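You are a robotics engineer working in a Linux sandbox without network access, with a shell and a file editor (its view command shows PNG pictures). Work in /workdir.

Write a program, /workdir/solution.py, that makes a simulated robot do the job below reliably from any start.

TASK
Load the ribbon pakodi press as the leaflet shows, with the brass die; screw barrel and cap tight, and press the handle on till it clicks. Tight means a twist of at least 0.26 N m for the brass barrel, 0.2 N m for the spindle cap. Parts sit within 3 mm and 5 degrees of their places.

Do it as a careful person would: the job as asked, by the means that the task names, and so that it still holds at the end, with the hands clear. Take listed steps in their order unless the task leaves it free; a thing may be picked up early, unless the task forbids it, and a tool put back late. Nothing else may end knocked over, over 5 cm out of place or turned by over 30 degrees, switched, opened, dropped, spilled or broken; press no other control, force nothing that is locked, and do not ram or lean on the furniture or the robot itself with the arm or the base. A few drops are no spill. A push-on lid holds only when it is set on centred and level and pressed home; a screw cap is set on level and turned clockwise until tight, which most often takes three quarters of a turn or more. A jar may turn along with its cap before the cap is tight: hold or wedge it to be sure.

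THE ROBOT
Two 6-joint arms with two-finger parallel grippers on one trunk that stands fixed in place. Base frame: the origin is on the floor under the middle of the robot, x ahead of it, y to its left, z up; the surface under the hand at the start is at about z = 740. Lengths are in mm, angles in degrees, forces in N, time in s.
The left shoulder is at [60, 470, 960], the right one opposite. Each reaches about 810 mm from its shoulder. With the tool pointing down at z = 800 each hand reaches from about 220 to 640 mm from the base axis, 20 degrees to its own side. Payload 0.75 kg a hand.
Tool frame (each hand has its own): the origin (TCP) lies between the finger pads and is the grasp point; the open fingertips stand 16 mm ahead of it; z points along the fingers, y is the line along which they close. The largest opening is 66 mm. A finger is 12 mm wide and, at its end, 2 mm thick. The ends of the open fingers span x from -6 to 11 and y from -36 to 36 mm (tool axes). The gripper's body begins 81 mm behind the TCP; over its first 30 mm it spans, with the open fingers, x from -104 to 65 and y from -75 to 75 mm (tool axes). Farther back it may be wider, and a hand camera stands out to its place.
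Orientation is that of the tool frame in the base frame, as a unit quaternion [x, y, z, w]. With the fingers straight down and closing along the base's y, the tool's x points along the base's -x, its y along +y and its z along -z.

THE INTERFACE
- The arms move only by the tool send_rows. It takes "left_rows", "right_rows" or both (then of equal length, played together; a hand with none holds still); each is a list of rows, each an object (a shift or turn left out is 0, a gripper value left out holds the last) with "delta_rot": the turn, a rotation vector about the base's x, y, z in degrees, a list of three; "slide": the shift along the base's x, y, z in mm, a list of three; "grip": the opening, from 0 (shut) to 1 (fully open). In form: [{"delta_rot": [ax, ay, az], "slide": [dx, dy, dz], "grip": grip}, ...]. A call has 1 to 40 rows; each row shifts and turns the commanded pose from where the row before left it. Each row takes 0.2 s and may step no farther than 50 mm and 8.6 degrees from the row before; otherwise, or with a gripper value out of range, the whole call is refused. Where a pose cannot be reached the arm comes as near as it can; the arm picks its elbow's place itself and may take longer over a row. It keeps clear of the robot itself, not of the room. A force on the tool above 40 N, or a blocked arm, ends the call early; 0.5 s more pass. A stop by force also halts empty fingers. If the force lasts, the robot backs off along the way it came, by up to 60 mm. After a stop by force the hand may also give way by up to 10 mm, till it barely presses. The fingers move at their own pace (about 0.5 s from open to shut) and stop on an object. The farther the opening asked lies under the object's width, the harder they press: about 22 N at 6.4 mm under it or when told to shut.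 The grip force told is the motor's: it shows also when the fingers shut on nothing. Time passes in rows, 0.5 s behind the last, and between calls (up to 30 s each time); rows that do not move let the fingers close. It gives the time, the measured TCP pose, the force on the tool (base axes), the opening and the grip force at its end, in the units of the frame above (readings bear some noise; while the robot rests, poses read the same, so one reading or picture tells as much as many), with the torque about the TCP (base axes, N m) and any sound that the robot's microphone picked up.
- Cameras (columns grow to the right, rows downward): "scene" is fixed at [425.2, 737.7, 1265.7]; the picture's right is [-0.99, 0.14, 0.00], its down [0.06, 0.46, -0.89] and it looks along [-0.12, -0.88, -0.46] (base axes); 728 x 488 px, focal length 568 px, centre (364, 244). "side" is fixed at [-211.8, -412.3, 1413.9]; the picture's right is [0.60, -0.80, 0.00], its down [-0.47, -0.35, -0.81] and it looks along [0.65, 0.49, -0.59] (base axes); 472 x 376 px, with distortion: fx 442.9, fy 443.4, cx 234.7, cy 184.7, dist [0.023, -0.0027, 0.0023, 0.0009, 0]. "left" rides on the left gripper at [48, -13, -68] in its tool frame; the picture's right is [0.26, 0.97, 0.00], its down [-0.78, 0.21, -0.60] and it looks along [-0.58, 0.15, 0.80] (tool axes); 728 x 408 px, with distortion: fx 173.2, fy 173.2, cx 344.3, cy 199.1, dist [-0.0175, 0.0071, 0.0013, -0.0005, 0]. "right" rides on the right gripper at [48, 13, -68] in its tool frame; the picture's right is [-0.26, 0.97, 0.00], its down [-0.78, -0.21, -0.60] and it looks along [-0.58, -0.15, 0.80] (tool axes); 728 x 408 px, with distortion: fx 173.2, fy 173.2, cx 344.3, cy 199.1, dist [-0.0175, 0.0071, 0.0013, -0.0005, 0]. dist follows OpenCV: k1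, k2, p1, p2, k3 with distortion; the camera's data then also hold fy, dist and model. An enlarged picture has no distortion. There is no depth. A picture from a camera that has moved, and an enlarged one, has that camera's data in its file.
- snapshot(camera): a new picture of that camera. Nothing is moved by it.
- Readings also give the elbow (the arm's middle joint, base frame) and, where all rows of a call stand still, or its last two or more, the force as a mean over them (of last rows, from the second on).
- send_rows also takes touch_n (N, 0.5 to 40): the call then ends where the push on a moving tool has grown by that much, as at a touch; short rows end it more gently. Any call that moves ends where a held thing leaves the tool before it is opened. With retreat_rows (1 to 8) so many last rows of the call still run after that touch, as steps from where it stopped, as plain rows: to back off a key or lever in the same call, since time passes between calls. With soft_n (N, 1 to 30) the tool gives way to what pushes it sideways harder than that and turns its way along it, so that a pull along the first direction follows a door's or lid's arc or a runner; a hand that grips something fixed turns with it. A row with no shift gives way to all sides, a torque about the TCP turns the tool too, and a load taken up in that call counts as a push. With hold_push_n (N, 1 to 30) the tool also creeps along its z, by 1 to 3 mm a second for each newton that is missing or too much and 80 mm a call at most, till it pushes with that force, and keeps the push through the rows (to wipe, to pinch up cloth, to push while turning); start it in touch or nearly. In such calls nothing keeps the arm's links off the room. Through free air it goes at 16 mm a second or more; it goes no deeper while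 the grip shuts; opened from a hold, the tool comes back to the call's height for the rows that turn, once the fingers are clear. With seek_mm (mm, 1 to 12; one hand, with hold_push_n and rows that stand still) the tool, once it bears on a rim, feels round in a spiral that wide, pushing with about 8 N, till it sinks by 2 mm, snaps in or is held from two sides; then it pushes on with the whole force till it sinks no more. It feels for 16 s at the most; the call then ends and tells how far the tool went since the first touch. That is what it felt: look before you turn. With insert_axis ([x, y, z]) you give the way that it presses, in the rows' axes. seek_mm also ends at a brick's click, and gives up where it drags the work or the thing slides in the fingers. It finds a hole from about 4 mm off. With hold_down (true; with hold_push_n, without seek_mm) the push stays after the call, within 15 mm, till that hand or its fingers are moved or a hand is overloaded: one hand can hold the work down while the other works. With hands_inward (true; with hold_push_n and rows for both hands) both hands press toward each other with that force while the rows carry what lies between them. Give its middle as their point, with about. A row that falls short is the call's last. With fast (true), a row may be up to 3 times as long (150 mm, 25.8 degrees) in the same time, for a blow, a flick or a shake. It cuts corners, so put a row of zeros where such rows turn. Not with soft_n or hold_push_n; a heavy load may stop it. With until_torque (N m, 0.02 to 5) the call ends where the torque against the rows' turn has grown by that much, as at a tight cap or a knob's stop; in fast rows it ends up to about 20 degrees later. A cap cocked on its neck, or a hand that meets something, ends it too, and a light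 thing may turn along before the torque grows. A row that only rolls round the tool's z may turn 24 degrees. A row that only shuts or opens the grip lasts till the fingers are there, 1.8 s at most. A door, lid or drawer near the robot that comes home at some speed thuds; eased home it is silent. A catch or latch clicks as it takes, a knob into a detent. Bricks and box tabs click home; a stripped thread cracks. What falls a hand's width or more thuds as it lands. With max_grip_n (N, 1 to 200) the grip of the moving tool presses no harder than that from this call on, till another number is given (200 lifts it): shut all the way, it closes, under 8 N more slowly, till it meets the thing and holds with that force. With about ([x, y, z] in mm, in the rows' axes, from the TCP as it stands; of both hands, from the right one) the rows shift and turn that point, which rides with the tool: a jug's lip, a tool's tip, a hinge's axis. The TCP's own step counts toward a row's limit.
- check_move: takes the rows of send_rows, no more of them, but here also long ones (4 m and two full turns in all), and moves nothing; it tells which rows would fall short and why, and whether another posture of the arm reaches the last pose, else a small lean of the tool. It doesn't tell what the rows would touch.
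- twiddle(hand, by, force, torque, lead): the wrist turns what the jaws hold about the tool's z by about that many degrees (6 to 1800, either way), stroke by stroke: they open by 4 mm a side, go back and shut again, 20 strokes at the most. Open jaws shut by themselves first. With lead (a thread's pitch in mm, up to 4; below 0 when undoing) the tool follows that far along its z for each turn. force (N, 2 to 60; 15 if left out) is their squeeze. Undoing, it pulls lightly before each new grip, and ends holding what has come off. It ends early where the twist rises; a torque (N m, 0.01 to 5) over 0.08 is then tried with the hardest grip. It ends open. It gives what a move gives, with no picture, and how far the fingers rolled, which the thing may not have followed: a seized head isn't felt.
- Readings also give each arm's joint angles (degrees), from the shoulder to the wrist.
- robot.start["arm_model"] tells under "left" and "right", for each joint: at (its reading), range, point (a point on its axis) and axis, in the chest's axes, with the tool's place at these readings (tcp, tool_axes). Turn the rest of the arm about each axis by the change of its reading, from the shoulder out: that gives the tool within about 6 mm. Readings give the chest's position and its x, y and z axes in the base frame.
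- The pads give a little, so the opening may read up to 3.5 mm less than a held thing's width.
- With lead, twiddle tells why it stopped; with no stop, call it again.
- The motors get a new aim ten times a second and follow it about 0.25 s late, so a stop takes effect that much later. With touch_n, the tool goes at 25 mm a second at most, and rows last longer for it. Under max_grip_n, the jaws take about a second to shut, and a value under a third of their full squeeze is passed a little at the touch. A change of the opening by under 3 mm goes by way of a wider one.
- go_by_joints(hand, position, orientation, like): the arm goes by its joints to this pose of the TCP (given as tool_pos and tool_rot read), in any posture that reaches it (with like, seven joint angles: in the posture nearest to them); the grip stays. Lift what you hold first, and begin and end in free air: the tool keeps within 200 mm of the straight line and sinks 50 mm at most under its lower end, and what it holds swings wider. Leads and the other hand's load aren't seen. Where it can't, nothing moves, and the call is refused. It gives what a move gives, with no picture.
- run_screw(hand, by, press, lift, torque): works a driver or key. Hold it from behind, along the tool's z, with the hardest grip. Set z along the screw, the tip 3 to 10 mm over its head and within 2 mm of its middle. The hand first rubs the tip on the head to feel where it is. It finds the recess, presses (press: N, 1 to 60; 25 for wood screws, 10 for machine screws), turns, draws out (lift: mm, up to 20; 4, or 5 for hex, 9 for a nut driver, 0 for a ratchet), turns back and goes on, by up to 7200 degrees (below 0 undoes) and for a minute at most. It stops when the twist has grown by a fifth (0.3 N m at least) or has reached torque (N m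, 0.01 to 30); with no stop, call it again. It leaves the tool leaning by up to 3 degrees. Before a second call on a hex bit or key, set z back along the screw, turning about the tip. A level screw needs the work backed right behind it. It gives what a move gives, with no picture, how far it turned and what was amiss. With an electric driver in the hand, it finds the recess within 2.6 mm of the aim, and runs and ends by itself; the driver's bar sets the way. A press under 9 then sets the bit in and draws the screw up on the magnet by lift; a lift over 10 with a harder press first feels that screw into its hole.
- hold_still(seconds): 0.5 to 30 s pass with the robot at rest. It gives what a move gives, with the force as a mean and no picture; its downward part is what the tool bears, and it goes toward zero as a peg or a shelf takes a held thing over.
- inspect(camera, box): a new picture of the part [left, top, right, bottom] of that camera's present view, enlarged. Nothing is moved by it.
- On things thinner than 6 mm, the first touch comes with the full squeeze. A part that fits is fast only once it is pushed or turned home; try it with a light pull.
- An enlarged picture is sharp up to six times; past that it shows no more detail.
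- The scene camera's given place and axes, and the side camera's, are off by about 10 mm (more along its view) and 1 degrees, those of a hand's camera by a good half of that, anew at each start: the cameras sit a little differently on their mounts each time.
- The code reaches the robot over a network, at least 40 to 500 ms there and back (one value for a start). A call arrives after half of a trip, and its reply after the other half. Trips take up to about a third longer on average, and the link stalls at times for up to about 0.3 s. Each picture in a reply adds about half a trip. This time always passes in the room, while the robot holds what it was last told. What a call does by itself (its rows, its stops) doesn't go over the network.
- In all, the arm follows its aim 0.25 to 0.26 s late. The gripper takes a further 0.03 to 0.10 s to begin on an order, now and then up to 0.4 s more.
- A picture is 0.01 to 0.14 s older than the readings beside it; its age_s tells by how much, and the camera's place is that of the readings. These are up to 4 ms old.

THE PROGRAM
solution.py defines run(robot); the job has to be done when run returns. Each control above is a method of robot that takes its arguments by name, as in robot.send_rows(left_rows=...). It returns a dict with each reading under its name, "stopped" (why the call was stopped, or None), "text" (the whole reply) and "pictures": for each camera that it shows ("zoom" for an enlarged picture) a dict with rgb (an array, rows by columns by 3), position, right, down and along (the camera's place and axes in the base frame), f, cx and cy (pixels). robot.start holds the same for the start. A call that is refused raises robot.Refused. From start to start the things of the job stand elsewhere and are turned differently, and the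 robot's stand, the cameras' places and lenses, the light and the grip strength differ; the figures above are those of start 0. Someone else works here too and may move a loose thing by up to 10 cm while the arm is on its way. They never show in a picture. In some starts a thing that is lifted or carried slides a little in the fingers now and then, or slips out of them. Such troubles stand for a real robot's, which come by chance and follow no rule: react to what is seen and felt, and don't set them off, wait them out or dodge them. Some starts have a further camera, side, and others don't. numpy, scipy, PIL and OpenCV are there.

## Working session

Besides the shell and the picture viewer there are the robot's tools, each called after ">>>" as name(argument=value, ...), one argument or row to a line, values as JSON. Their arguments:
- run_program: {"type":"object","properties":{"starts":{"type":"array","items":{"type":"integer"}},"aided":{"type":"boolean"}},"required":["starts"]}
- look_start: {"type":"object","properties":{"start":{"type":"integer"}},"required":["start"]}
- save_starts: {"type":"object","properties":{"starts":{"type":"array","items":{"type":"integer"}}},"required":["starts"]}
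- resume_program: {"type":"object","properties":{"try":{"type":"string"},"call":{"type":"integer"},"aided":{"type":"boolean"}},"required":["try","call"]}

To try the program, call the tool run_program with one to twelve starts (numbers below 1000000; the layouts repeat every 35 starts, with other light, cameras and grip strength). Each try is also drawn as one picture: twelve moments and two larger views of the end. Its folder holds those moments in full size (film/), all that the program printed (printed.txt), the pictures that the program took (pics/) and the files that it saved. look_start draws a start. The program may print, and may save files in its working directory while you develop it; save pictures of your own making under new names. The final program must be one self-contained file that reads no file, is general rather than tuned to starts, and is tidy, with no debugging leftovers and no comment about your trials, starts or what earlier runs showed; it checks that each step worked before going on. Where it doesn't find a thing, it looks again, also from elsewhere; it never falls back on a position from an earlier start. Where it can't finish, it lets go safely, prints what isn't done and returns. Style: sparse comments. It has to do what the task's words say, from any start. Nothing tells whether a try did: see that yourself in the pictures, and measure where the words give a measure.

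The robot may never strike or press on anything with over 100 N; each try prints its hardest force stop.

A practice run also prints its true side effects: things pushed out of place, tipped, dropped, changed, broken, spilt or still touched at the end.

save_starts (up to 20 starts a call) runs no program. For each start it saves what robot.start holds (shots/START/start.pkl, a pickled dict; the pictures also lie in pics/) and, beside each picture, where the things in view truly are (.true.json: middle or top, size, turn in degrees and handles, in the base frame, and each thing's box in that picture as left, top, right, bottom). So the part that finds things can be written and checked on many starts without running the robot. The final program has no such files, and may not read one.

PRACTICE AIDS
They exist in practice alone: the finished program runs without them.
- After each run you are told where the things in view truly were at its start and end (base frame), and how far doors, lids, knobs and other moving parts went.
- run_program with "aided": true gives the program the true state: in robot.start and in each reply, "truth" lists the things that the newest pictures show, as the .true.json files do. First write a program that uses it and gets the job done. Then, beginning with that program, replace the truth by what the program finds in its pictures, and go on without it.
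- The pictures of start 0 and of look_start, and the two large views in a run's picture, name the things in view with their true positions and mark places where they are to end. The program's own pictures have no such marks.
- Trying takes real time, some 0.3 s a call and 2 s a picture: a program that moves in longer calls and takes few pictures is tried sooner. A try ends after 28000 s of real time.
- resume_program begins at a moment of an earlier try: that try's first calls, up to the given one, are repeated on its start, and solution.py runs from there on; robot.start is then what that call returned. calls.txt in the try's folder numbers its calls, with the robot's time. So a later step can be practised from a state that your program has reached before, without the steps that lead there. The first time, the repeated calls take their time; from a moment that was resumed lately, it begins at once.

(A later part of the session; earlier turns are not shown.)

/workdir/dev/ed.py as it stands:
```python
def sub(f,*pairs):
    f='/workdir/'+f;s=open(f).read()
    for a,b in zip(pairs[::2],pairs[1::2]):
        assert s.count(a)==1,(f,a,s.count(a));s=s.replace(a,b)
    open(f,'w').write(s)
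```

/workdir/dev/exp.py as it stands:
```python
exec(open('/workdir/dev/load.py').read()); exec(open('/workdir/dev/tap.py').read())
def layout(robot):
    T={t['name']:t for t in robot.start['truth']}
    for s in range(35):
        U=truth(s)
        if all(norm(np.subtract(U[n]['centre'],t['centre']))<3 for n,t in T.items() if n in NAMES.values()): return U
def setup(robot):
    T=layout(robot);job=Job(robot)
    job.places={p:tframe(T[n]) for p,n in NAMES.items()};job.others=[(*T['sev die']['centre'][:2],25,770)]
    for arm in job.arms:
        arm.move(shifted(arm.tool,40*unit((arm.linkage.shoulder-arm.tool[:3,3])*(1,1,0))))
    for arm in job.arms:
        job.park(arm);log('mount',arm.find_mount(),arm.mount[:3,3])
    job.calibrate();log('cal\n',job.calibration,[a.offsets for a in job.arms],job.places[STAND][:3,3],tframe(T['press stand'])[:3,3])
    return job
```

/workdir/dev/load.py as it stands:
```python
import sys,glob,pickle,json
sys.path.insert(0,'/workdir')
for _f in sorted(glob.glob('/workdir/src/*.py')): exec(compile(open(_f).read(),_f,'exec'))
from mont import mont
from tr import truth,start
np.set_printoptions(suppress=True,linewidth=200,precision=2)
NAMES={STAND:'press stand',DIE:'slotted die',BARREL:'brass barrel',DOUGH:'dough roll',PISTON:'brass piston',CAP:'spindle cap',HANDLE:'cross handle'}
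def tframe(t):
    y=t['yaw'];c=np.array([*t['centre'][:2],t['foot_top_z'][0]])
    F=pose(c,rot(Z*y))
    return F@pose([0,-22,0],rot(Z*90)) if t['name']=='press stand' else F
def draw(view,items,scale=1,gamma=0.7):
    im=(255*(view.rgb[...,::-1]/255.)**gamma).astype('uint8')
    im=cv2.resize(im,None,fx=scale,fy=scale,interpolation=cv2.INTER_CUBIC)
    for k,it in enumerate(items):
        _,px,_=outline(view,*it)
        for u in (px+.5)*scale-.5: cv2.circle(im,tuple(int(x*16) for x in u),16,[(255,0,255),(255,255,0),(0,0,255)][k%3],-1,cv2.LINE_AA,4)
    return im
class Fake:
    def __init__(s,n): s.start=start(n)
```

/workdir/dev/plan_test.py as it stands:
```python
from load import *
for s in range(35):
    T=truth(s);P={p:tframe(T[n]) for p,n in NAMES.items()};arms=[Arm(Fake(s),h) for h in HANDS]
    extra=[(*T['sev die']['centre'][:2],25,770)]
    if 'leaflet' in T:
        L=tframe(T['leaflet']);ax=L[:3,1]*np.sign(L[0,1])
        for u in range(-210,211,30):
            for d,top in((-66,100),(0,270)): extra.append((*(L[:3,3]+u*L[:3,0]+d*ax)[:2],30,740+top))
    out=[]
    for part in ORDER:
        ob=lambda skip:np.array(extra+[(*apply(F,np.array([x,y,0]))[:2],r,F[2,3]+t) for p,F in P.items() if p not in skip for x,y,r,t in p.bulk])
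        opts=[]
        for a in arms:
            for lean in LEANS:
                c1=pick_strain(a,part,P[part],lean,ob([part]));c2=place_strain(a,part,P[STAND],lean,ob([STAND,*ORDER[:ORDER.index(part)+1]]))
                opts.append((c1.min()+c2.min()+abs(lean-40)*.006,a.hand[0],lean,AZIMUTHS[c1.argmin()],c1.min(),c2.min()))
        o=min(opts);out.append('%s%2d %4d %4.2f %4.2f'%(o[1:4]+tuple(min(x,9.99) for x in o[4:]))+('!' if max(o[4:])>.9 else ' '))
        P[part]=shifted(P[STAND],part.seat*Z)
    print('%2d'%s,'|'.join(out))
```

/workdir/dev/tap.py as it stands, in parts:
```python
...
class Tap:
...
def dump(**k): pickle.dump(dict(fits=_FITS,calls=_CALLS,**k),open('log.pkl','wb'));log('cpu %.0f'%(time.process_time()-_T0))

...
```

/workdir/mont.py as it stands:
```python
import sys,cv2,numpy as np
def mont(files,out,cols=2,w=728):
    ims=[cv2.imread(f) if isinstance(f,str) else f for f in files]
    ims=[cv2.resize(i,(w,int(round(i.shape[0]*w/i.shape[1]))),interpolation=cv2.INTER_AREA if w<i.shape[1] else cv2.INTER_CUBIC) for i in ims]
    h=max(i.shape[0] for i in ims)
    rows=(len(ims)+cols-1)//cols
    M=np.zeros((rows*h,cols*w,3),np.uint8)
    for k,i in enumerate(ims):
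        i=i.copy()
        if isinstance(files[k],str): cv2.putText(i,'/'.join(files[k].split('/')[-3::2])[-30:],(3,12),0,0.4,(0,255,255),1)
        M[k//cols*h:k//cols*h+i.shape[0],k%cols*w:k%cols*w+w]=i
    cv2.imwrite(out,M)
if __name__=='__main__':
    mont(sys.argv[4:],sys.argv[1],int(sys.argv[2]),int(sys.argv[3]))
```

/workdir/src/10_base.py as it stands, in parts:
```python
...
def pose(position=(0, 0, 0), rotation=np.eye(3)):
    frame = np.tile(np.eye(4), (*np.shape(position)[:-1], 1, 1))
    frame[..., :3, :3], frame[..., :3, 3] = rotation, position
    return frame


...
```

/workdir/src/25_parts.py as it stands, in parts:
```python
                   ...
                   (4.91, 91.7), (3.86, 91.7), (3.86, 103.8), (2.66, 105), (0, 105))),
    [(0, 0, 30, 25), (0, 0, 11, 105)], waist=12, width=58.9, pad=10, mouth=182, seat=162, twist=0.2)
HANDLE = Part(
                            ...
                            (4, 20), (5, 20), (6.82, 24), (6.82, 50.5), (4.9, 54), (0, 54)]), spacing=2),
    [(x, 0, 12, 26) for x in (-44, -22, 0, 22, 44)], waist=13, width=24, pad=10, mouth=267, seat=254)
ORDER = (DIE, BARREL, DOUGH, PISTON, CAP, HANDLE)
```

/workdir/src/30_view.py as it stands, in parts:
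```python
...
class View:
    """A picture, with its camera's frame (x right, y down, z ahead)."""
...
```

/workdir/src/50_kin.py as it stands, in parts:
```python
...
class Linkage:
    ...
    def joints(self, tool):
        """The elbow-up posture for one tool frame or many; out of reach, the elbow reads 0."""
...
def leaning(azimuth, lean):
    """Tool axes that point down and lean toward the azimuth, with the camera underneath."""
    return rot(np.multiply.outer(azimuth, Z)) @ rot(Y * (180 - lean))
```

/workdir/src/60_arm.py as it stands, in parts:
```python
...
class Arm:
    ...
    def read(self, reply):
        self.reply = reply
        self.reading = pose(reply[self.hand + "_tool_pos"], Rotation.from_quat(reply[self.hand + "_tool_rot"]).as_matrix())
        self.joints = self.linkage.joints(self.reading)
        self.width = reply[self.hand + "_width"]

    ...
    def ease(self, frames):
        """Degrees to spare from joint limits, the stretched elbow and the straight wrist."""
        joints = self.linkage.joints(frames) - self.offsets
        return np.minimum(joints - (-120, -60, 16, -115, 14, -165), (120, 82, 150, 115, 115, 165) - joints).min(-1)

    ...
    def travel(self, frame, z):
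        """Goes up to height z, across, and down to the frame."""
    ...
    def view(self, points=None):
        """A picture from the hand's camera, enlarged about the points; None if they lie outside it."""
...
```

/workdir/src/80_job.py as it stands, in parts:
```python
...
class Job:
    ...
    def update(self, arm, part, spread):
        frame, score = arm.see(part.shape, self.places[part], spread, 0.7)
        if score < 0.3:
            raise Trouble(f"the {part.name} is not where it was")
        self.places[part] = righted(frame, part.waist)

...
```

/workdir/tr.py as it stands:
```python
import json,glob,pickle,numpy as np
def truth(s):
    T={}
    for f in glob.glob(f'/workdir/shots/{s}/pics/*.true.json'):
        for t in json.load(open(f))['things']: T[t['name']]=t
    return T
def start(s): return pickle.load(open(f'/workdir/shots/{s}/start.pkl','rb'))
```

View /workdir/runs/012_start0/film.png

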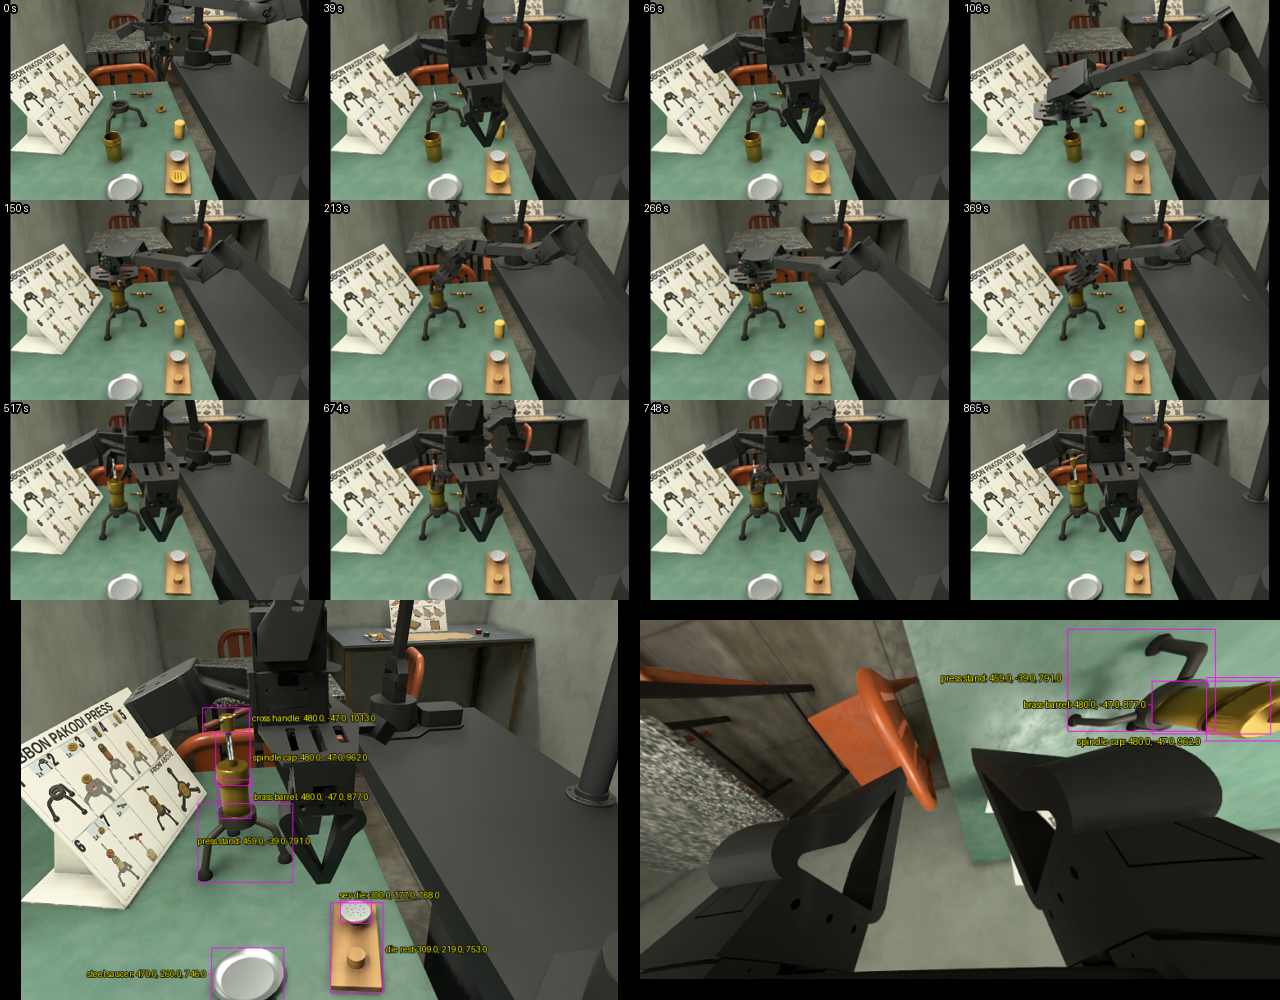

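```bash
cd /workdir/runs/012_start0 && awk '($1>=322 && $1<=329) || ($1>=341&&$1<=346) || ($1>=662 && $1<=667) || $1>=686' log.txt | cut -c1-170; cd ov; ls | tail -22 | tr '\n' ' '
```

```text
322 fit dough roll 0.72 at 261.7 47.3 738.5 d -0.3 -0.4 0.1 tilt -0.5 -0.0 yaw 101.0
323 r t404 n2 p 265.5 44.4 803.8 az -235.0 err 0.9 0.2 -0.1 / 0.2 0.0 0.0 F -1 -1 3 M -0.04 0.08 0.04 w 35.1 1.8 {'max_grip_n': 4}
324 fit dough roll 0.67 at 262.9 48.3 738.1 d 0.1 -0.2 -0.3 tilt -0.5 -0.2 yaw 126.4
325 TEXT stopped in row 2 (right hand): the held thing left the tool; the commanded pose is now the measured one | stopped in row 2 (right hand): the held thing left the 
325 r t405 n7 p 265.1 44.0 804.0 az -234.7 err 1.3 -0.7 -50.4 / 0.1 0.2 0.3 F 1 1 0 M -0.09 0.07 0.16 w 41.3 0.1 
326 fit dough roll 0.36 at 261.2 45.7 738.4 d -1.1 -2.1 0.0 tilt -1.0 0.1 yaw 125.9
327 r t412 n32 p 477.7 -39.6 1035.4 az 4.9 err 4.0 6.3 10.8 / -0.8 -0.5 -0.1 F 2 2 1 M -0.05 0.13 -0.07 w 34.3 1.6 
328 r t414 n3 p 473.6 -45.5 1007.1 az 4.7 err -0.1 0.4 -2.5 / -0.8 -0.2 -0.3 F 6 10 -0 M -0.09 0.14 -0.10 w 34.3 1.7 
329 fit dough roll 0.71 at 478.7 -46.2 941.3 d 1.6 -2.1 -0.1 tilt -0.8 0.5 yaw 6.2
341 fit Lathed 0.52 at 477.8 -45.4 738.9 d 1.1 -0.0 0.2 tilt -0.0 -0.3 yaw 163.1
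342 r t424 n11 p 470.7 -47.0 949.9 az 4.6 err -0.3 -1.1 7.3 / 0.7 -0.3 0.0 F 1 1 2 M -0.08 0.13 -0.13 w 34.2 2.1 
343 r t426 n2 p 472.0 -47.7 950.2 az 4.5 err 1.0 -1.8 7.6 / 0.7 -0.7 -0.1 F 0 1 2 M -0.06 0.12 -0.08 w 46.2 0.0 {'max_grip_n': 200}
344 r t427 n5 p 471.7 -47.4 1022.1 az 4.5 err -0.3 0.4 1.9 / 0.4 -0.2 0.0 F 2 3 -3 M 0.06 -0.05 0.06 w 46.2 0.0 
345 r t431 n16 p 389.1 -432.9 1072.7 az -0.4 err -0.8 -3.0 2.7 / 0.0 -0.7 -0.4 F 6 1 2 M -0.05 -0.22 0.02 w 46.2 0.0 
346 r t432 n2 p 389.6 -429.5 1068.1 az 0.2 err -0.3 0.4 -1.9 / 0.1 -0.2 0.2 F -1 0 2 M 0.00 0.22 0.01 w 46.2 0.1 
346 CHOOSE piston 0.1054575170152809 right 40.0 120.0 5.0
662 r t795 n1 p 474.9 -42.0 930.3 az 0.6 err 0.2 0.3 0.1 / -0.1 0.0 -0.1 F 1 4 3 M -0.43 -0.03 -0.35 w 57.5 20.4 
663 r t796 n2 p 474.3 -41.2 929.5 az 0.8 err -0.4 1.1 -0.8 / 0.2 0.3 0.1 F 4 4 1 M -0.17 -0.01 -0.14 w 65.9 0.1 {'max_grip_n': 200}
664 r t800 n15 p 477.7 -45.9 953.0 az -264.9 err -1.6 0.2 -2.2 / -0.2 -0.7 0.1 F -6 -4 -0 M 0.02 -0.20 -0.08 w 65.9 0.0 
665 fit spindle cap 0.44 at 476.0 -42.0 909.6 d -3.0 0.3 0.3 tilt -0.2 0.3 yaw 0.0
666 fit Lathed 0.67 at 476.0 -42.8 739.8 d -0.0 -0.8 0.2 tilt -0.1 0.0 yaw 161.2
667 r t802 n4 p 480.6 -70.7 1010.8 az -264.8 err 1.0 0.7 -3.0 / -0.3 -0.0 0.1 F 2 2 -4 M 0.09 -0.11 -0.07 w 65.9 0.1 
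686 r t832 n3 p 475.7 -42.4 1048.8 az 40.1 err 1.8 1.9 -3.2 / 0.2 -0.5 0.1 F -1 0 3 M -0.18 0.09 -0.02 w 23.0 21.7 
687 r t833 n2 p 472.9 -43.8 1047.4 az 39.9 err -1.0 0.5 -4.6 / -0.5 0.5 -0.1 F -1 -0 -4 M 0.10 -0.16 0.00 w 23.0 21.8 
688 fit handle 0.62 at 475.2 -42.2 1024.2 d -0.0 -0.1 -0.0 tilt -0.6 0.2 yaw -129.6
689 fit Lathed 0.58 at 475.2 -42.3 747.3 d -0.8 0.1 7.5 tilt -0.2 -0.0 yaw 161.2
690 fit handle 0.62 at 475.2 -42.2 1024.2 d 0.0 0.0 -0.0 tilt -0.6 0.2 yaw -129.6
691 fit Lathed 0.58 at 475.3 -42.4 747.2 d 0.1 -0.9 -0.1 tilt -0.2 -0.1 yaw 161.2
692 r t835 n2 p 472.4 -43.1 1045.6 az 40.0 err -0.5 0.1 4.2 / 0.2 0.1 0.1 F -0 -1 2 M -0.10 0.12 0.02 w 23.0 22.2 
693 r t836 n2 p 473.1 -42.4 1040.9 az 40.1 err 0.3 0.8 -0.5 / 0.4 -0.2 0.1 F 1 0 2 M -0.06 0.11 -0.04 w 23.0 22.0 
694 r t837 n2 p 472.6 -42.8 1040.3 az 40.1 err -0.2 0.4 -1.1 / 0.3 -0.2 0.1 F 3 4 -1 M 0.10 -0.11 0.04 w 23.0 21.9 
695 fit handle 0.62 at 474.9 -41.2 1017.1 d 0.0 0.0 -0.0 tilt -0.4 -0.0 yaw -129.5
696 fit Lathed 0.59 at 475.5 -42.3 747.6 d 0.4 -0.7 0.4 tilt -0.1 -0.0 yaw 161.2
697 r t839 n2 p 472.9 -43.2 1039.9 az 40.2 err -0.1 0.2 -2.0 / 0.1 0.0 0.1 F 5 8 1 M -0.14 0.11 -0.03 w 23.0 21.7 
698 r t840 n2 p 473.1 -43.2 1044.8 az 40.1 err 0.1 0.3 3.0 / 0.1 -0.1 0.0 F -2 -2 -3 M 0.14 -0.12 0.03 w 23.0 21.6 
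699 r t841 n2 p 473.8 -43.7 1040.3 az 40.2 err 0.7 -0.3 -1.6 / 0.1 -0.1 0.1 F 5 6 1 M -0.19 0.11 0.01 w 23.0 22.0 
700 r t842 n2 p 473.8 -43.9 1044.4 az 40.1 err 0.8 -0.4 2.6 / 0.1 -0.1 0.0 F -2 -2 -4 M 0.10 -0.12 0.00 w 23.0 22.0 
701 fit handle 0.62 at 476.1 -42.2 1021.2 d 0.0 0.0 -0.0 tilt -0.2 -0.1 yaw -129.4
702 fit Lathed 0.60 at 475.0 -42.2 747.6 d -0.4 -0.4 -0.0 tilt -0.1 0.1 yaw 161.2
703 r t843 n2 p 473.1 -43.8 1038.2 az 40.0 err -0.0 -0.3 -3.6 / -0.1 0.1 -0.1 F 6 7 1 M -0.10 0.15 0.00 w 23.0 22.0 
704 r t844 n2 p 473.4 -43.6 1041.8 az 39.9 err 0.3 -0.1 0.0 / -0.1 0.1 -0.2 F -3 -4 -3 M 0.08 -0.11 0.00 w 23.0 22.5 
705 fit handle 0.62 at 475.7 -42.0 1018.6 d -0.0 -0.0 -0.0 tilt -0.4 0.0 yaw -129.6
706 fit Lathed 0.61 at 475.1 -42.4 747.7 d -0.4 -0.6 0.0 tilt -0.1 0.1 yaw 161.2
707 r t846 n3 p 472.3 -43.6 1035.3 az 40.0 err -1.1 -0.3 -0.6 / -0.3 0.0 0.0 F -4 -4 -1 M 0.15 -0.05 0.00 w 23.0 22.0 
708 r t848 n4 p 473.2 -43.1 1033.1 az 39.8 err -0.2 0.2 3.2 / -0.2 -0.1 -0.1 F -1 -1 3 M -0.12 0.15 -0.02 w 23.0 21.9 
709 fit handle 0.63 at 475.5 -41.5 1009.9 d 0.0 0.0 -0.0 tilt -0.6 -0.0 yaw -129.7
710 r t849 n4 p 473.4 -43.3 1026.0 az 39.8 err -0.0 0.0 2.1 / -0.4 -0.0 -0.2 F 0 1 3 M -0.11 0.14 -0.03 w 23.0 21.9 
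711 TEXT None | heard: snap
711 r t851 n4 p 473.5 -43.4 1023.1 az 39.7 err 0.1 -0.0 5.2 / -0.0 -0.2 -0.3 F -0 -1 10 M -0.11 0.26 0.01 w 23.0 22.2 
712 fit handle 0.61 at 475.8 -41.8 999.9 d -0.1 -0.1 0.0 tilt -0.5 0.0 yaw -129.7
713 r t852 n4 p 473.8 -43.2 1023.1 az 39.6 err 0.4 0.1 11.2 / 0.5 -0.7 -0.3 F -4 -3 11 M -0.19 0.19 -0.06 w 23.0 21.9 
714 r t854 n4 p 474.2 -43.0 1023.4 az 39.8 err 0.9 0.4 17.5 / 0.9 -1.2 -0.1 F -5 -5 14 M -0.18 0.17 -0.07 w 23.0 21.8 
715 fit handle 0.62 at 476.6 -41.3 1000.4 d -0.4 -0.3 0.1 tilt -0.7 0.1 yaw -129.5
716 r t855 n4 p 475.5 -42.5 1020.8 az 39.7 err 2.1 0.8 20.9 / 1.3 -1.7 -0.2 F -4 -5 15 M -0.16 0.17 -0.07 w 23.1 22.0 
717 r t857 n4 p 476.4 -42.1 1018.1 az 39.7 err 3.0 1.2 24.2 / 1.6 -2.0 -0.2 F -3 -2 16 M -0.23 0.13 -0.16 w 22.5 22.1 
718 fit handle 0.61 at 476.4 -42.3 999.9 d -2.7 -2.1 4.7 tilt -0.4 0.1 yaw -129.3
719 r t858 n4 p 477.7 -41.0 1011.1 az 39.4 err 4.3 2.3 23.2 / 2.0 -2.0 -0.5 F 1 2 14 M -0.11 0.13 -0.18 w 22.3 22.2 
720 r t859 n1 p 477.6 -40.8 1011.1 az 39.3 err -0.1 0.2 -0.0 / -0.1 -0.0 -0.1 F 1 0 -0 M 0.02 -0.19 -0.07 w 22.3 21.9 
721 r t860 n2 p 477.5 -40.8 1011.2 az 39.3 err -0.2 0.2 0.1 / -0.1 -0.0 -0.1 F 1 1 -1 M 0.03 -0.13 0.01 w 46.3 0.1 {'max_grip_n': 200}
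722 r t862 n3 p 460.5 -56.7 1042.6 az 39.3 err 1.7 -0.4 -0.4 / 0.1 -0.1 -0.0 F 6 6 0 M 0.17 -0.05 0.05 w 46.3 0.0 
723 r t865 n14 p 387.5 -431.2 1070.1 az -0.0 err -2.4 -1.3 0.1 / -0.1 0.0 -0.0 F 6 1 1 M -0.04 -0.18 0.02 w 46.3 0.1 
723 cpu 15
654.jpg 665.jpg 666.jpg 672.jpg 674.jpg 679.jpg 682.jpg 684.jpg 688.jpg 689.jpg 690.jpg 691.jpg 695.jpg 696.jpg 701.jpg 702.jpg 705.jpg 706.jpg 709.jpg 712.jpg 715.jpg 718.jpg 
```

```bash
cd /workdir && python3 - <<'E'
exec(open('dev/ed.py').read())
sub('src/25_parts.py','seat=162','seat=170','mouth=267, seat=254','mouth=275, seat=260')
E
cp solution.py dev/sol_mech.py
cat > /tmp/a.py <<'E'
exec(open('/workdir/dev/load.py').read())
print([ (np.round(Arm(Fake(s),'left').linkage.shoulder),np.round(Arm(Fake(s),'right').linkage.shoulder)) for s in (0,1,2,3)])
a=Arm(Fake(0),'left');print(a.linkage.__dict__)
for x,y,z,az,lean in [(250,240,1180,0,20),(250,240,1150,0,20),(260,280,1150,0,20),(260,280,1180,0,20),(260,300,1200,0,18),(300,300,1150,-30,20),(420,300,1120,0,15),(330,150,1120,-20,20)]:
    F=pose((x,y,z),leaning(az,lean));print(x,y,z,az,lean,a.linkage.joints(F),a.ease(F))
import itertools
P=np.array([[tframe(truth(s)[n])[:3,3] for n in NAMES.values()] for s in range(35)])
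print(P.min(0),P.max(0))
print(np.array([[start(s)[h+'_tool_pos'] for h in HANDS] for s in range(35)]).reshape(35,6).min(0),np.array([[start(s)[h+'_tool_pos'] for h in HANDS] for s in range(35)]).reshape(35,6).max(0))
E
python3 /tmp/a.py; cd dev; python3 plan_test.py | grep '!'
```

```text
[(array([ 60., 470., 960.]), array([  60., -470.,  960.])), (array([ 60., 470., 960.]), array([  60., -470.,  960.])), (array([ 60., 470., 960.]), array([  60., -470.,  960.])), (array([ 60., 470., 960.]), array([  60., -470.,  960.]))]
{'shoulder': array([ 59.9, 470.1, 960. ]), 'upper': np.float64(305.87443502195475), 'fore': np.float64(299.9828495097678), 'hand': np.float64(199.72964226674014)}
250 240 1180 0 20 [-62.11  -4.04  74.05  17.87  99.84 -57.46] 15.157058484035389
250 240 1150 0 20 [-62.11  -5.73  81.58  17.65  94.28 -59.25] 20.722394155986976
260 280 1150 0 20 [-55.27 -11.03  86.06  16.35  93.12 -52.67] 21.88302070488514
260 280 1180 0 20 [-55.27  -9.29  78.63  16.51  98.58 -51.05] 16.422090241965904
260 300 1200 0 18 [-50.87  -9.75  74.39  14.26 103.37 -46.09] 11.63431959344598
300 300 1150 -30 20 [-36.92 -11.93  86.78   2.37  85.29  -6.7 ] 29.708265545069267
420 300 1120 0 15 [-28.88  10.71  69.24   7.19  86.88 -28.44] 28.12458421296847
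330 150 1120 -20 20 [-55.24  12.31  68.32  11.47  82.96 -35.01] 32.04312208596639
[[ 276.62 -143.56  740.  ]
 [ 236.    107.    766.  ]
 [ 219.    -65.    740.  ]
 [ 239.    -88.    740.  ]
 [ 249.   -470.    740.  ]
 [ 225.   -420.    740.  ]
 [ 245.   -417.    740.  ]] [[594.6  162.92 740.  ]
 [441.   429.   766.  ]
 [635.   402.   740.  ]
 [636.   529.   740.  ]
 [645.   138.   740.  ]
 [647.    74.   740.  ]
 [589.   -35.   740.  ]]
[ 261.4   78.7 1003.6  264.2 -705.6  994.2] [ 413.4  429.3 1095.6  391.5  -12.8 1132.1]
 4 l40   55 0.25 0.13 |r40   25 0.15 0.01 |l45   30 0.05 0.12 |r40  -70 0.11 0.01 |r40  -50 0.17 0.01 |r30   45 1.67 0.01!
 9 l35 -110 0.07 0.02 |l40 -115 0.04 0.01 |l40  -85 0.03 0.01 |l40 -135 0.10 0.01 |r50   -5 0.26 0.13 |r55 -175 1.47 0.29!
13 l30  -95 0.07 0.02 |l40   35 0.02 0.01 |l40   30 0.03 0.01 |r40  -25 0.11 0.03 |r35  100 0.16 0.03 |r35   20 1.24 0.11!
16 l25 -155 0.22 0.12 |l40   10 0.02 0.04 |l40  -95 0.09 0.05 |r40  -60 0.08 0.00 |r25  -85 0.21 0.01 |r25 -175 2.25 0.01!
22 l40  -75 0.06 0.03 |l40  -95 0.06 0.02 |l40  -70 0.05 0.01 |l40  -35 5.97 0.01!|l40  -55 6.05 0.01!|l45  -15 0.72 0.01 
23 l40 -115 0.06 0.06 |l40  -70 0.03 0.03 |r40   10 0.05 0.02 |r40  115 0.09 0.02 |r40  -30 0.17 0.02 |r30   -5 1.55 0.14!
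24 l25 -105 0.17 0.01 |l40 -100 0.01 0.01 |l40  -70 0.02 0.01 |r40   95 0.10 0.02 |l40  -95 0.21 0.00 |l50 -105 0.92 0.00!
27 l30  -95 0.06 0.02 |l40  -75 0.10 0.01 |l40  -80 0.04 0.01 |r40   75 0.13 0.03 |r45   70 0.69 0.03 |r40   25 1.18 0.05!
28 l30  -90 0.08 0.02 |l40 -110 0.03 0.01 |l40   60 0.02 0.01 |l40   10 0.09 0.01 |l40  -25 0.30 0.01 |r60   95 2.89 0.22!
29 l35  -95 0.06 0.10 |l40  -95 0.03 0.06 |l40 -120 0.02 0.11 |r40  115 0.08 0.03 |r35   75 0.23 0.03 |r35   50 1.40 0.18!
32 l35 -100 0.07 0.02 |l40   20 0.06 0.01 |l40   25 0.04 0.01 |r40  -50 0.11 0.02 |r40  110 0.16 0.02 |r30   -5 1.59 0.05!
```

```bash
cd /workdir && cat > solution.py <<'E'
exec(open('/workdir/dev/exp.py').read())
import itertools
def run(robot):
    robot=Tap(robot);out=[]
    try:
        job=setup(robot)
        for k,(x0,y0,z0,lean) in enumerate([(260,280,1160,20),(400,190,1130,15)]):
            for arm in job.arms: arm.travel(pose((x0,y0*arm.side,z0),leaning(0,lean)),z0)
            for arm in job.arms:
                out.append((k,arm.hand,arm.joints,arm.offsets,arm.mount,arm.view().__dict__))
                for x in (310,540):
                    for y in (120,410):
                        v=arm.view(np.array(list(itertools.product((x-135,x+135),(arm.side*y-170,arm.side*y+170),(TABLE,TABLE+40)))))
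                        if v: out.append((k,arm.hand,arm.joints,arm.offsets,arm.mount,v.__dict__))
    except Trouble as e: print('trouble',e)
    finally: dump(views=out)
E
```

```text
(no output)
```

>>> run_program(
  starts=[2,3,4,6,9,16,22,28],
  aided=true,
)

```text
start 2: the program ran to its end; ended at 92 s after 70 calls; force stops 0; side effects: none; picture: runs/013_start2/film.png
truly, at the start (base frame, mm): press stand middle [514.0, -57.0, 791.0], turned 9.0 degrees; slotted die middle [329.0, 250.0, 768.0], turned -84.0 degrees; dough roll middle [498.0, 106.0, 773.0], turned 175.0 degrees; brass piston middle [590.0, -195.0, 753.0], turned -13.0 degrees; brass barrel middle [308.0, 46.0, 785.0], turned 56.0 degrees; spindle cap middle [342.0, -121.0, 792.0], turned -131.0 degrees; cross handle middle [414.0, -319.0, 753.0], turned 7.0 degrees; sev die middle [338.0, 164.0, 768.0], turned -84.0 degrees; die rest middle [333.0, 207.0, 753.0], turned -84.0 degrees; steel saucer middle [520.0, 260.0, 746.0], turned -90.0 degrees
truly, at the end (base frame, mm): press stand middle [514.0, -57.0, 791.0], turned 9.0 degrees; slotted die middle [329.0, 250.0, 768.0], turned -84.0 degrees; dough roll middle [498.0, 106.0, 773.0], turned 175.0 degrees; brass piston middle [590.0, -195.0, 753.0], turned -13.0 degrees; brass barrel middle [308.0, 46.0, 785.0], turned 56.0 degrees; spindle cap middle [342.0, -121.0, 792.0], turned -131.0 degrees; cross handle middle [414.0, -319.0, 753.0], turned 7.0 degrees; sev die middle [338.0, 164.0, 768.0], turned -84.0 degrees; die rest middle [333.0, 207.0, 753.0], turned -84.0 degrees; steel saucer middle [520.0, 260.0, 746.0], turned -90.0 degrees

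start 3: the program ran to its end; ended at 95 s after 66 calls; force stops 0; side effects: none; picture: runs/013_start3/film.png
truly, at the start (base frame, mm): press stand middle [276.0, -37.0, 791.0], turned 153.0 degrees; slotted die middle [236.0, 292.0, 768.0], turned -88.0 degrees; dough roll middle [348.0, 139.0, 773.0], turned -62.0 degrees; brass piston middle [429.0, -213.0, 753.0], turned -15.0 degrees; brass barrel middle [450.0, 184.0, 785.0], turned 100.0 degrees; spindle cap middle [315.0, -279.0, 792.0], turned -108.0 degrees; cross handle middle [459.0, -35.0, 753.0], turned -146.0 degrees; sev die middle [239.0, 206.0, 768.0], turned -88.0 degrees; die rest middle [238.0, 249.0, 753.0], turned -88.0 degrees; steel saucer middle [420.0, 310.0, 746.0], turned -90.0 degrees; leaflet middle [645.0, 36.0, 873.0], turned -88.0 degrees
truly, at the end (base frame, mm): press stand middle [276.0, -37.0, 791.0], turned 153.0 degrees; slotted die middle [236.0, 292.0, 768.0], turned -88.0 degrees; dough roll middle [348.0, 139.0, 773.0], turned -62.0 degrees; brass piston middle [429.0, -213.0, 753.0], turned -15.0 degrees; brass barrel middle [450.0, 184.0, 785.0], turned 100.0 degrees; spindle cap middle [315.0, -279.0, 792.0], turned -108.0 degrees; cross handle middle [459.0, -35.0, 753.0], turned -146.0 degrees; sev die middle [239.0, 206.0, 768.0], turned -88.0 degrees; steel saucer middle [420.0, 310.0, 746.0], turned -90.0 degrees; leaflet middle [645.0, 36.0, 873.0], turned -88.0 degrees; die rest middle [238.0, 249.0, 753.0], turned -88.0 degrees

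start 4: the program ran to its end; ended at 90 s after 59 calls; force stops 0; side effects: none; picture: runs/013_start4/film.png
truly, at the start (base frame, mm): press stand middle [447.0, -121.0, 791.0], turned -98.0 degrees; slotted die middle [397.0, 138.0, 768.0], turned -93.0 degrees; dough roll middle [362.0, 232.0, 773.0], turned 152.0 degrees; brass piston middle [438.0, -470.0, 753.0], turned 69.0 degrees; brass barrel middle [487.0, 42.0, 785.0], turned -166.0 degrees; spindle cap middle [549.0, -420.0, 792.0], turned -125.0 degrees; cross handle middle [406.0, -299.0, 753.0], turned -152.0 degrees; sev die middle [393.0, 52.0, 768.0], turned -93.0 degrees; die rest middle [395.0, 95.0, 753.0], turned -93.0 degrees; steel saucer middle [520.0, 210.0, 746.0], turned -90.0 degrees; leaflet middle [779.0, -192.0, 873.0], turned -93.0 degrees
truly, at the end (base frame, mm): press stand middle [447.0, -121.0, 791.0], turned -98.0 degrees; slotted die middle [397.0, 138.0, 768.0], turned -93.0 degrees; dough roll middle [362.0, 232.0, 773.0], turned 152.0 degrees; brass piston middle [438.0, -470.0, 753.0], turned 69.0 degrees; brass barrel middle [487.0, 42.0, 785.0], turned -166.0 degrees; spindle cap middle [549.0, -420.0, 792.0], turned -125.0 degrees; cross handle middle [406.0, -299.0, 753.0], turned -152.0 degrees; sev die middle [393.0, 52.0, 768.0], turned -93.0 degrees; die rest middle [395.0, 95.0, 753.0], turned -93.0 degrees; steel saucer middle [520.0, 210.0, 746.0], turned -90.0 degrees

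start 6: the program ran to its end; ended at 79 s after 63 calls; force stops 0; side effects: none; picture: runs/013_start6/film.png
truly, at the start (base frame, mm): press stand middle [492.0, -32.0, 791.0], turned 177.0 degrees; slotted die middle [387.0, 207.0, 768.0], turned -82.0 degrees; dough roll middle [298.0, 12.0, 773.0], turned 20.0 degrees; brass piston middle [525.0, -300.0, 753.0], turned -95.0 degrees; brass barrel middle [508.0, 109.0, 785.0], turned 93.0 degrees; spindle cap middle [515.0, -189.0, 792.0], turned 99.0 degrees; cross handle middle [352.0, -193.0, 753.0], turned -158.0 degrees; sev die middle [399.0, 121.0, 768.0], turned -82.0 degrees; die rest middle [393.0, 164.0, 753.0], turned -82.0 degrees; steel saucer middle [520.0, 260.0, 746.0], turned -90.0 degrees; leaflet middle [730.0, -36.0, 873.0], turned -90.0 degrees
truly, at the end (base frame, mm): press stand middle [492.0, -32.0, 791.0], turned 177.0 degrees; slotted die middle [387.0, 207.0, 768.0], turned -82.0 degrees; dough roll middle [298.0, 12.0, 773.0], turned 20.0 degrees; brass piston middle [525.0, -300.0, 753.0], turned -95.0 degrees; brass barrel middle [508.0, 109.0, 785.0], turned 93.0 degrees; spindle cap middle [515.0, -189.0, 792.0], turned 99.0 degrees; cross handle middle [352.0, -193.0, 753.0], turned -158.0 degrees; sev die middle [399.0, 121.0, 768.0], turned -82.0 degrees; die rest middle [393.0, 164.0, 753.0], turned -82.0 degrees; steel saucer middle [520.0, 260.0, 746.0], turned -90.0 degrees

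start 9: the program ran to its end; ended at 84 s after 62 calls; force stops 0; side effects: none; picture: runs/013_start9/film.png
truly, at the start (base frame, mm): press stand middle [483.0, 88.0, 791.0], turned 172.0 degrees; slotted die middle [301.0, 247.0, 768.0], turned -103.0 degrees; dough roll middle [514.0, 244.0, 773.0], turned -48.0 degrees; brass piston middle [263.0, 35.0, 753.0], turned 168.0 degrees; brass barrel middle [336.0, 14.0, 785.0], turned -94.0 degrees; spindle cap middle [530.0, -129.0, 792.0], turned 49.0 degrees; cross handle middle [332.0, -116.0, 753.0], turned -160.0 degrees; sev die middle [282.0, 164.0, 768.0], turned -103.0 degrees; die rest middle [292.0, 205.0, 753.0], turned -103.0 degrees; steel saucer middle [547.0, 306.0, 746.0], turned -66.0 degrees; leaflet middle [711.0, 1.0, 873.0], turned -92.0 degrees
truly, at the end (base frame, mm): press stand middle [483.0, 88.0, 791.0], turned 172.0 degrees; slotted die middle [301.0, 247.0, 768.0], turned -103.0 degrees; dough roll middle [514.0, 244.0, 773.0], turned -48.0 degrees; brass piston middle [263.0, 35.0, 753.0], turned 168.0 degrees; brass barrel middle [336.0, 14.0, 785.0], turned -94.0 degrees; spindle cap middle [530.0, -129.0, 792.0], turned 49.0 degrees; cross handle middle [332.0, -116.0, 753.0], turned -160.0 degrees; sev die middle [282.0, 164.0, 768.0], turned -103.0 degrees; die rest middle [292.0, 205.0, 753.0], turned -103.0 degrees; steel saucer middle [547.0, 306.0, 746.0], turned -66.0 degrees

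start 16: the program ran to its end; ended at 81 s after 64 calls; force stops 0; side effects: none; picture: runs/013_start16/film.png
truly, at the start (base frame, mm): press stand middle [334.0, -140.0, 791.0], turned -122.0 degrees; slotted die middle [277.0, 234.0, 768.0], turned -92.0 degrees; dough roll middle [327.0, 325.0, 773.0], turned 30.0 degrees; brass piston middle [499.0, -414.0, 753.0], turned 16.0 degrees; brass barrel middle [365.0, 92.0, 785.0], turned -70.0 degrees; spindle cap middle [351.0, -317.0, 792.0], turned 99.0 degrees; cross handle middle [245.0, -368.0, 753.0], turned 21.0 degrees; sev die middle [273.0, 148.0, 768.0], turned -92.0 degrees; die rest middle [275.0, 191.0, 753.0], turned -92.0 degrees; steel saucer middle [420.0, 210.0, 746.0], turned -90.0 degrees; leaflet middle [678.0, -91.0, 873.0], turned -92.0 degrees
truly, at the end (base frame, mm): press stand middle [334.0, -140.0, 791.0], turned -122.0 degrees; slotted die middle [277.0, 234.0, 768.0], turned -92.0 degrees; dough roll middle [327.0, 325.0, 773.0], turned 30.0 degrees; brass piston middle [499.0, -414.0, 753.0], turned 16.0 degrees; brass barrel middle [365.0, 92.0, 785.0], turned -70.0 degrees; spindle cap middle [351.0, -317.0, 792.0], turned 99.0 degrees; cross handle middle [245.0, -368.0, 753.0], turned 21.0 degrees; sev die middle [273.0, 148.0, 768.0], turned -92.0 degrees; steel saucer middle [420.0, 210.0, 746.0], turned -90.0 degrees; die rest middle [275.0, 191.0, 753.0], turned -92.0 degrees; leaflet middle [678.0, -91.0, 873.0], turned -92.0 degrees

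start 22: the program ran to its end; ended at 67 s after 55 calls; force stops 0; side effects: none; picture: runs/013_start22/film.png
truly, at the start (base frame, mm): press stand middle [547.0, 141.0, 791.0], turned -175.0 degrees; slotted die middle [441.0, 412.0, 768.0], turned -90.0 degrees; dough roll middle [590.0, 284.0, 773.0], turned -72.0 degrees; brass piston middle [516.0, -178.0, 753.0], turned -94.0 degrees; brass barrel middle [420.0, -11.0, 785.0], turned -19.0 degrees; spindle cap middle [605.0, -175.0, 792.0], turned 123.0 degrees; cross handle middle [434.0, -84.0, 753.0], turned 177.0 degrees; sev die middle [442.0, 326.0, 768.0], turned -90.0 degrees; die rest middle [441.0, 369.0, 753.0], turned -90.0 degrees; steel saucer middle [570.0, 410.0, 746.0], turned -90.0 degrees; leaflet middle [787.0, 61.0, 873.0], turned -96.0 degrees
truly, at the end (base frame, mm): press stand middle [547.0, 141.0, 791.0], turned -175.0 degrees; slotted die middle [441.0, 412.0, 768.0], turned -90.0 degrees; dough roll middle [590.0, 284.0, 773.0], turned -72.0 degrees; brass piston middle [516.0, -178.0, 753.0], turned -94.0 degrees; brass barrel middle [420.0, -11.0, 785.0], turned -19.0 degrees; spindle cap middle [605.0, -175.0, 792.0], turned 123.0 degrees; cross handle middle [434.0, -84.0, 753.0], turned 177.0 degrees; sev die middle [442.0, 326.0, 768.0], turned -90.0 degrees; die rest middle [441.0, 369.0, 753.0], turned -90.0 degrees

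start 28: the program ran to its end; ended at 108 s after 70 calls; force stops 0; side effects: none; picture: runs/013_start28/film.png
truly, at the start (base frame, mm): press stand middle [479.0, 111.0, 791.0], turned -170.0 degrees; slotted die middle [334.0, 403.0, 768.0], turned -86.0 degrees; dough roll middle [547.0, 461.0, 773.0], turned 62.0 degrees; brass piston middle [330.0, 91.0, 753.0], turned 83.0 degrees; brass barrel middle [303.0, 199.0, 785.0], turned -162.0 degrees; spindle cap middle [434.0, -48.0, 792.0], turned 76.0 degrees; cross handle middle [589.0, -130.0, 753.0], turned -62.0 degrees; sev die middle [340.0, 317.0, 768.0], turned -86.0 degrees; die rest middle [337.0, 360.0, 753.0], turned -86.0 degrees; steel saucer middle [559.0, 392.0, 746.0], turned -110.0 degrees
truly, at the end (base frame, mm): press stand middle [479.0, 111.0, 791.0], turned -170.0 degrees; slotted die middle [334.0, 403.0, 768.0], turned -86.0 degrees; dough roll middle [547.0, 461.0, 773.0], turned 62.0 degrees; brass piston middle [330.0, 91.0, 753.0], turned 83.0 degrees; brass barrel middle [303.0, 199.0, 785.0], turned -162.0 degrees; spindle cap middle [434.0, -48.0, 792.0], turned 76.0 degrees; cross handle middle [589.0, -130.0, 753.0], turned -62.0 degrees; sev die middle [340.0, 317.0, 768.0], turned -86.0 degrees; die rest middle [337.0, 360.0, 753.0], turned -86.0 degrees
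```

```bash
cd /workdir && cat > dev/surv.py <<'E'
exec(open('/workdir/dev/load.py').read())
def views(s):
    out=[]
    for k,h,j,o,m,d in pickle.load(open(f'/workdir/runs/013_start{s}/log.pkl','rb'))['views']:
        v=View.__new__(View);v.__dict__.update(d);v.k,v.h,v.j,v.o,v.m=k,h,j,o,m;v.levels={};v.maps={};out.append(v)
    return out
E
for s in 2 3 4 6 9 16 22 28; do grep -E "mount|array" runs/013_start$s/log.txt | sed 's/.*\]\] //' | cut -c1-200 | tr '\n' ' '; echo; done; python3 - <<'E'
exec(open('/workdir/dev/surv.py').read())
fs=[]
for i,v in enumerate(views(9)):
    cv2.imwrite(f'/tmp/v{v.k}{v.h[0]}{i}.png',v.rgb[...,::-1]);fs.append(f'/tmp/v{v.k}{v.h[0]}{i}.png');print(v.f[0],end=' ')
import subprocess;subprocess.run(['python3','mont.py','/tmp/m.png','5','380',*fs])
E
```

```text
10 mount 0.7510496908344965 [ 45.46  -7.31 -61.98] 18 mount 0.7493122566064966 [ 45.28  14.06 -66.46] [array([ 0.56, -0.27, -0.04, -2.26,  2.29,  4.65]), array([-0.06,  0.05,  0.09, -0.02,  2.38, -1.88])] [509.92 -79.87 740.37] [517.44 -78.73 740.  ] 
9 mount 0.7636358329555147 [ 47.74 -15.55 -66.73] 16 mount 0.7545396215442004 [ 45.54  13.67 -65.69] [array([ 1.63,  0.16,  0.06, -2.41,  1.91, -1.36]), array([-0.72, -0.2 ,  0.1 ,  2.56, -0.59,  1.93])] [287.21 -15.92 739.89] [285.99 -17.4  740.  ] 
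9 mount 0.7907871188757657 [ 40.62 -12.88 -69.7 ] 16 mount 0.76456448391278 [ 46.55  12.31 -70.49] [array([-0.68,  0.06, -0.08, -0.3 , -1.69, -0.82]), array([-0.07,  0.12,  0.05, -0.98,  1.04, -0.98])] [ 423.49 -121.56  739.73] [ 425.21 -117.94  740.  ] 
9 mount 0.7514567622662485 [ 52.46 -16.2  -70.43] 16 mount 0.7353392111593856 [ 47.44  18.43 -76.56] [array([-1.99,  0.29, -0.19,  4.37, -1.39,  1.07]), array([ 0.75,  0.19, -0.16, -2.67,  0.34, -0.13])] [492.25 -11.88 740.1 ] [493.15 -10.03 740.  ] 
9 mount 0.785046097142281 [ 47.05 -10.38 -67.96] 16 mount 0.7536032363700532 [ 41.49   7.36 -61.26] [array([ 0.52,  0.05, -0.01, -0.45,  0.33, -1.15]), array([-0.89, -0.06, -0.1 ,  2.89, -0.68,  0.74])] [487.7  113.27 739.48] [486.06 109.79 740.  ] 
9 mount 0.7543773933384137 [ 53.68  -6.91 -68.33] 16 mount 0.7697453558998558 [ 45.13   8.79 -66.38] [array([-0.54,  0.15, -0.03,  1.03, -0.98, -1.45]), array([-0.72,  0.11, -0.26,  0.99,  1.  ,  3.65])] [ 315.58 -129.13  740.94] [ 315.34 -128.34  740.  ] 
9 mount 0.8046350940437118 [ 42.78 -13.84 -74.06] 16 mount 0.662266741578415 [ 49.94  15.88 -65.15] [array([-0.  ,  0.06, -0.25,  1.15,  0.56,  1.98]), array([ 0.,  0.,  0.,  0.,  0., -0.])] [546.13 167.6  741.  ] [545.08 162.92 740.  ] 
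10 mount 0.7980357018771135 [ 41.75 -14.34 -69.06] 18 mount 0.6617127564897143 [ 45.99   4.93 -70.59] [array([ 2.14, -0.19, -0.01, -6.83, -1.79,  0.09]), array([ 1.17,  0.  ,  0.25, -4.06, -1.69,  1.33])] [480.54 127.5  739.37] [475.18 132.67 740.  ] 
173.2 341.9 472.6 561.9 673.6 173.2 287.4 492.0 543.4 656.6 173.2 201.8 351.9 404.7 505.1 173.2 171.7 393.4 418.9 480.7 
```

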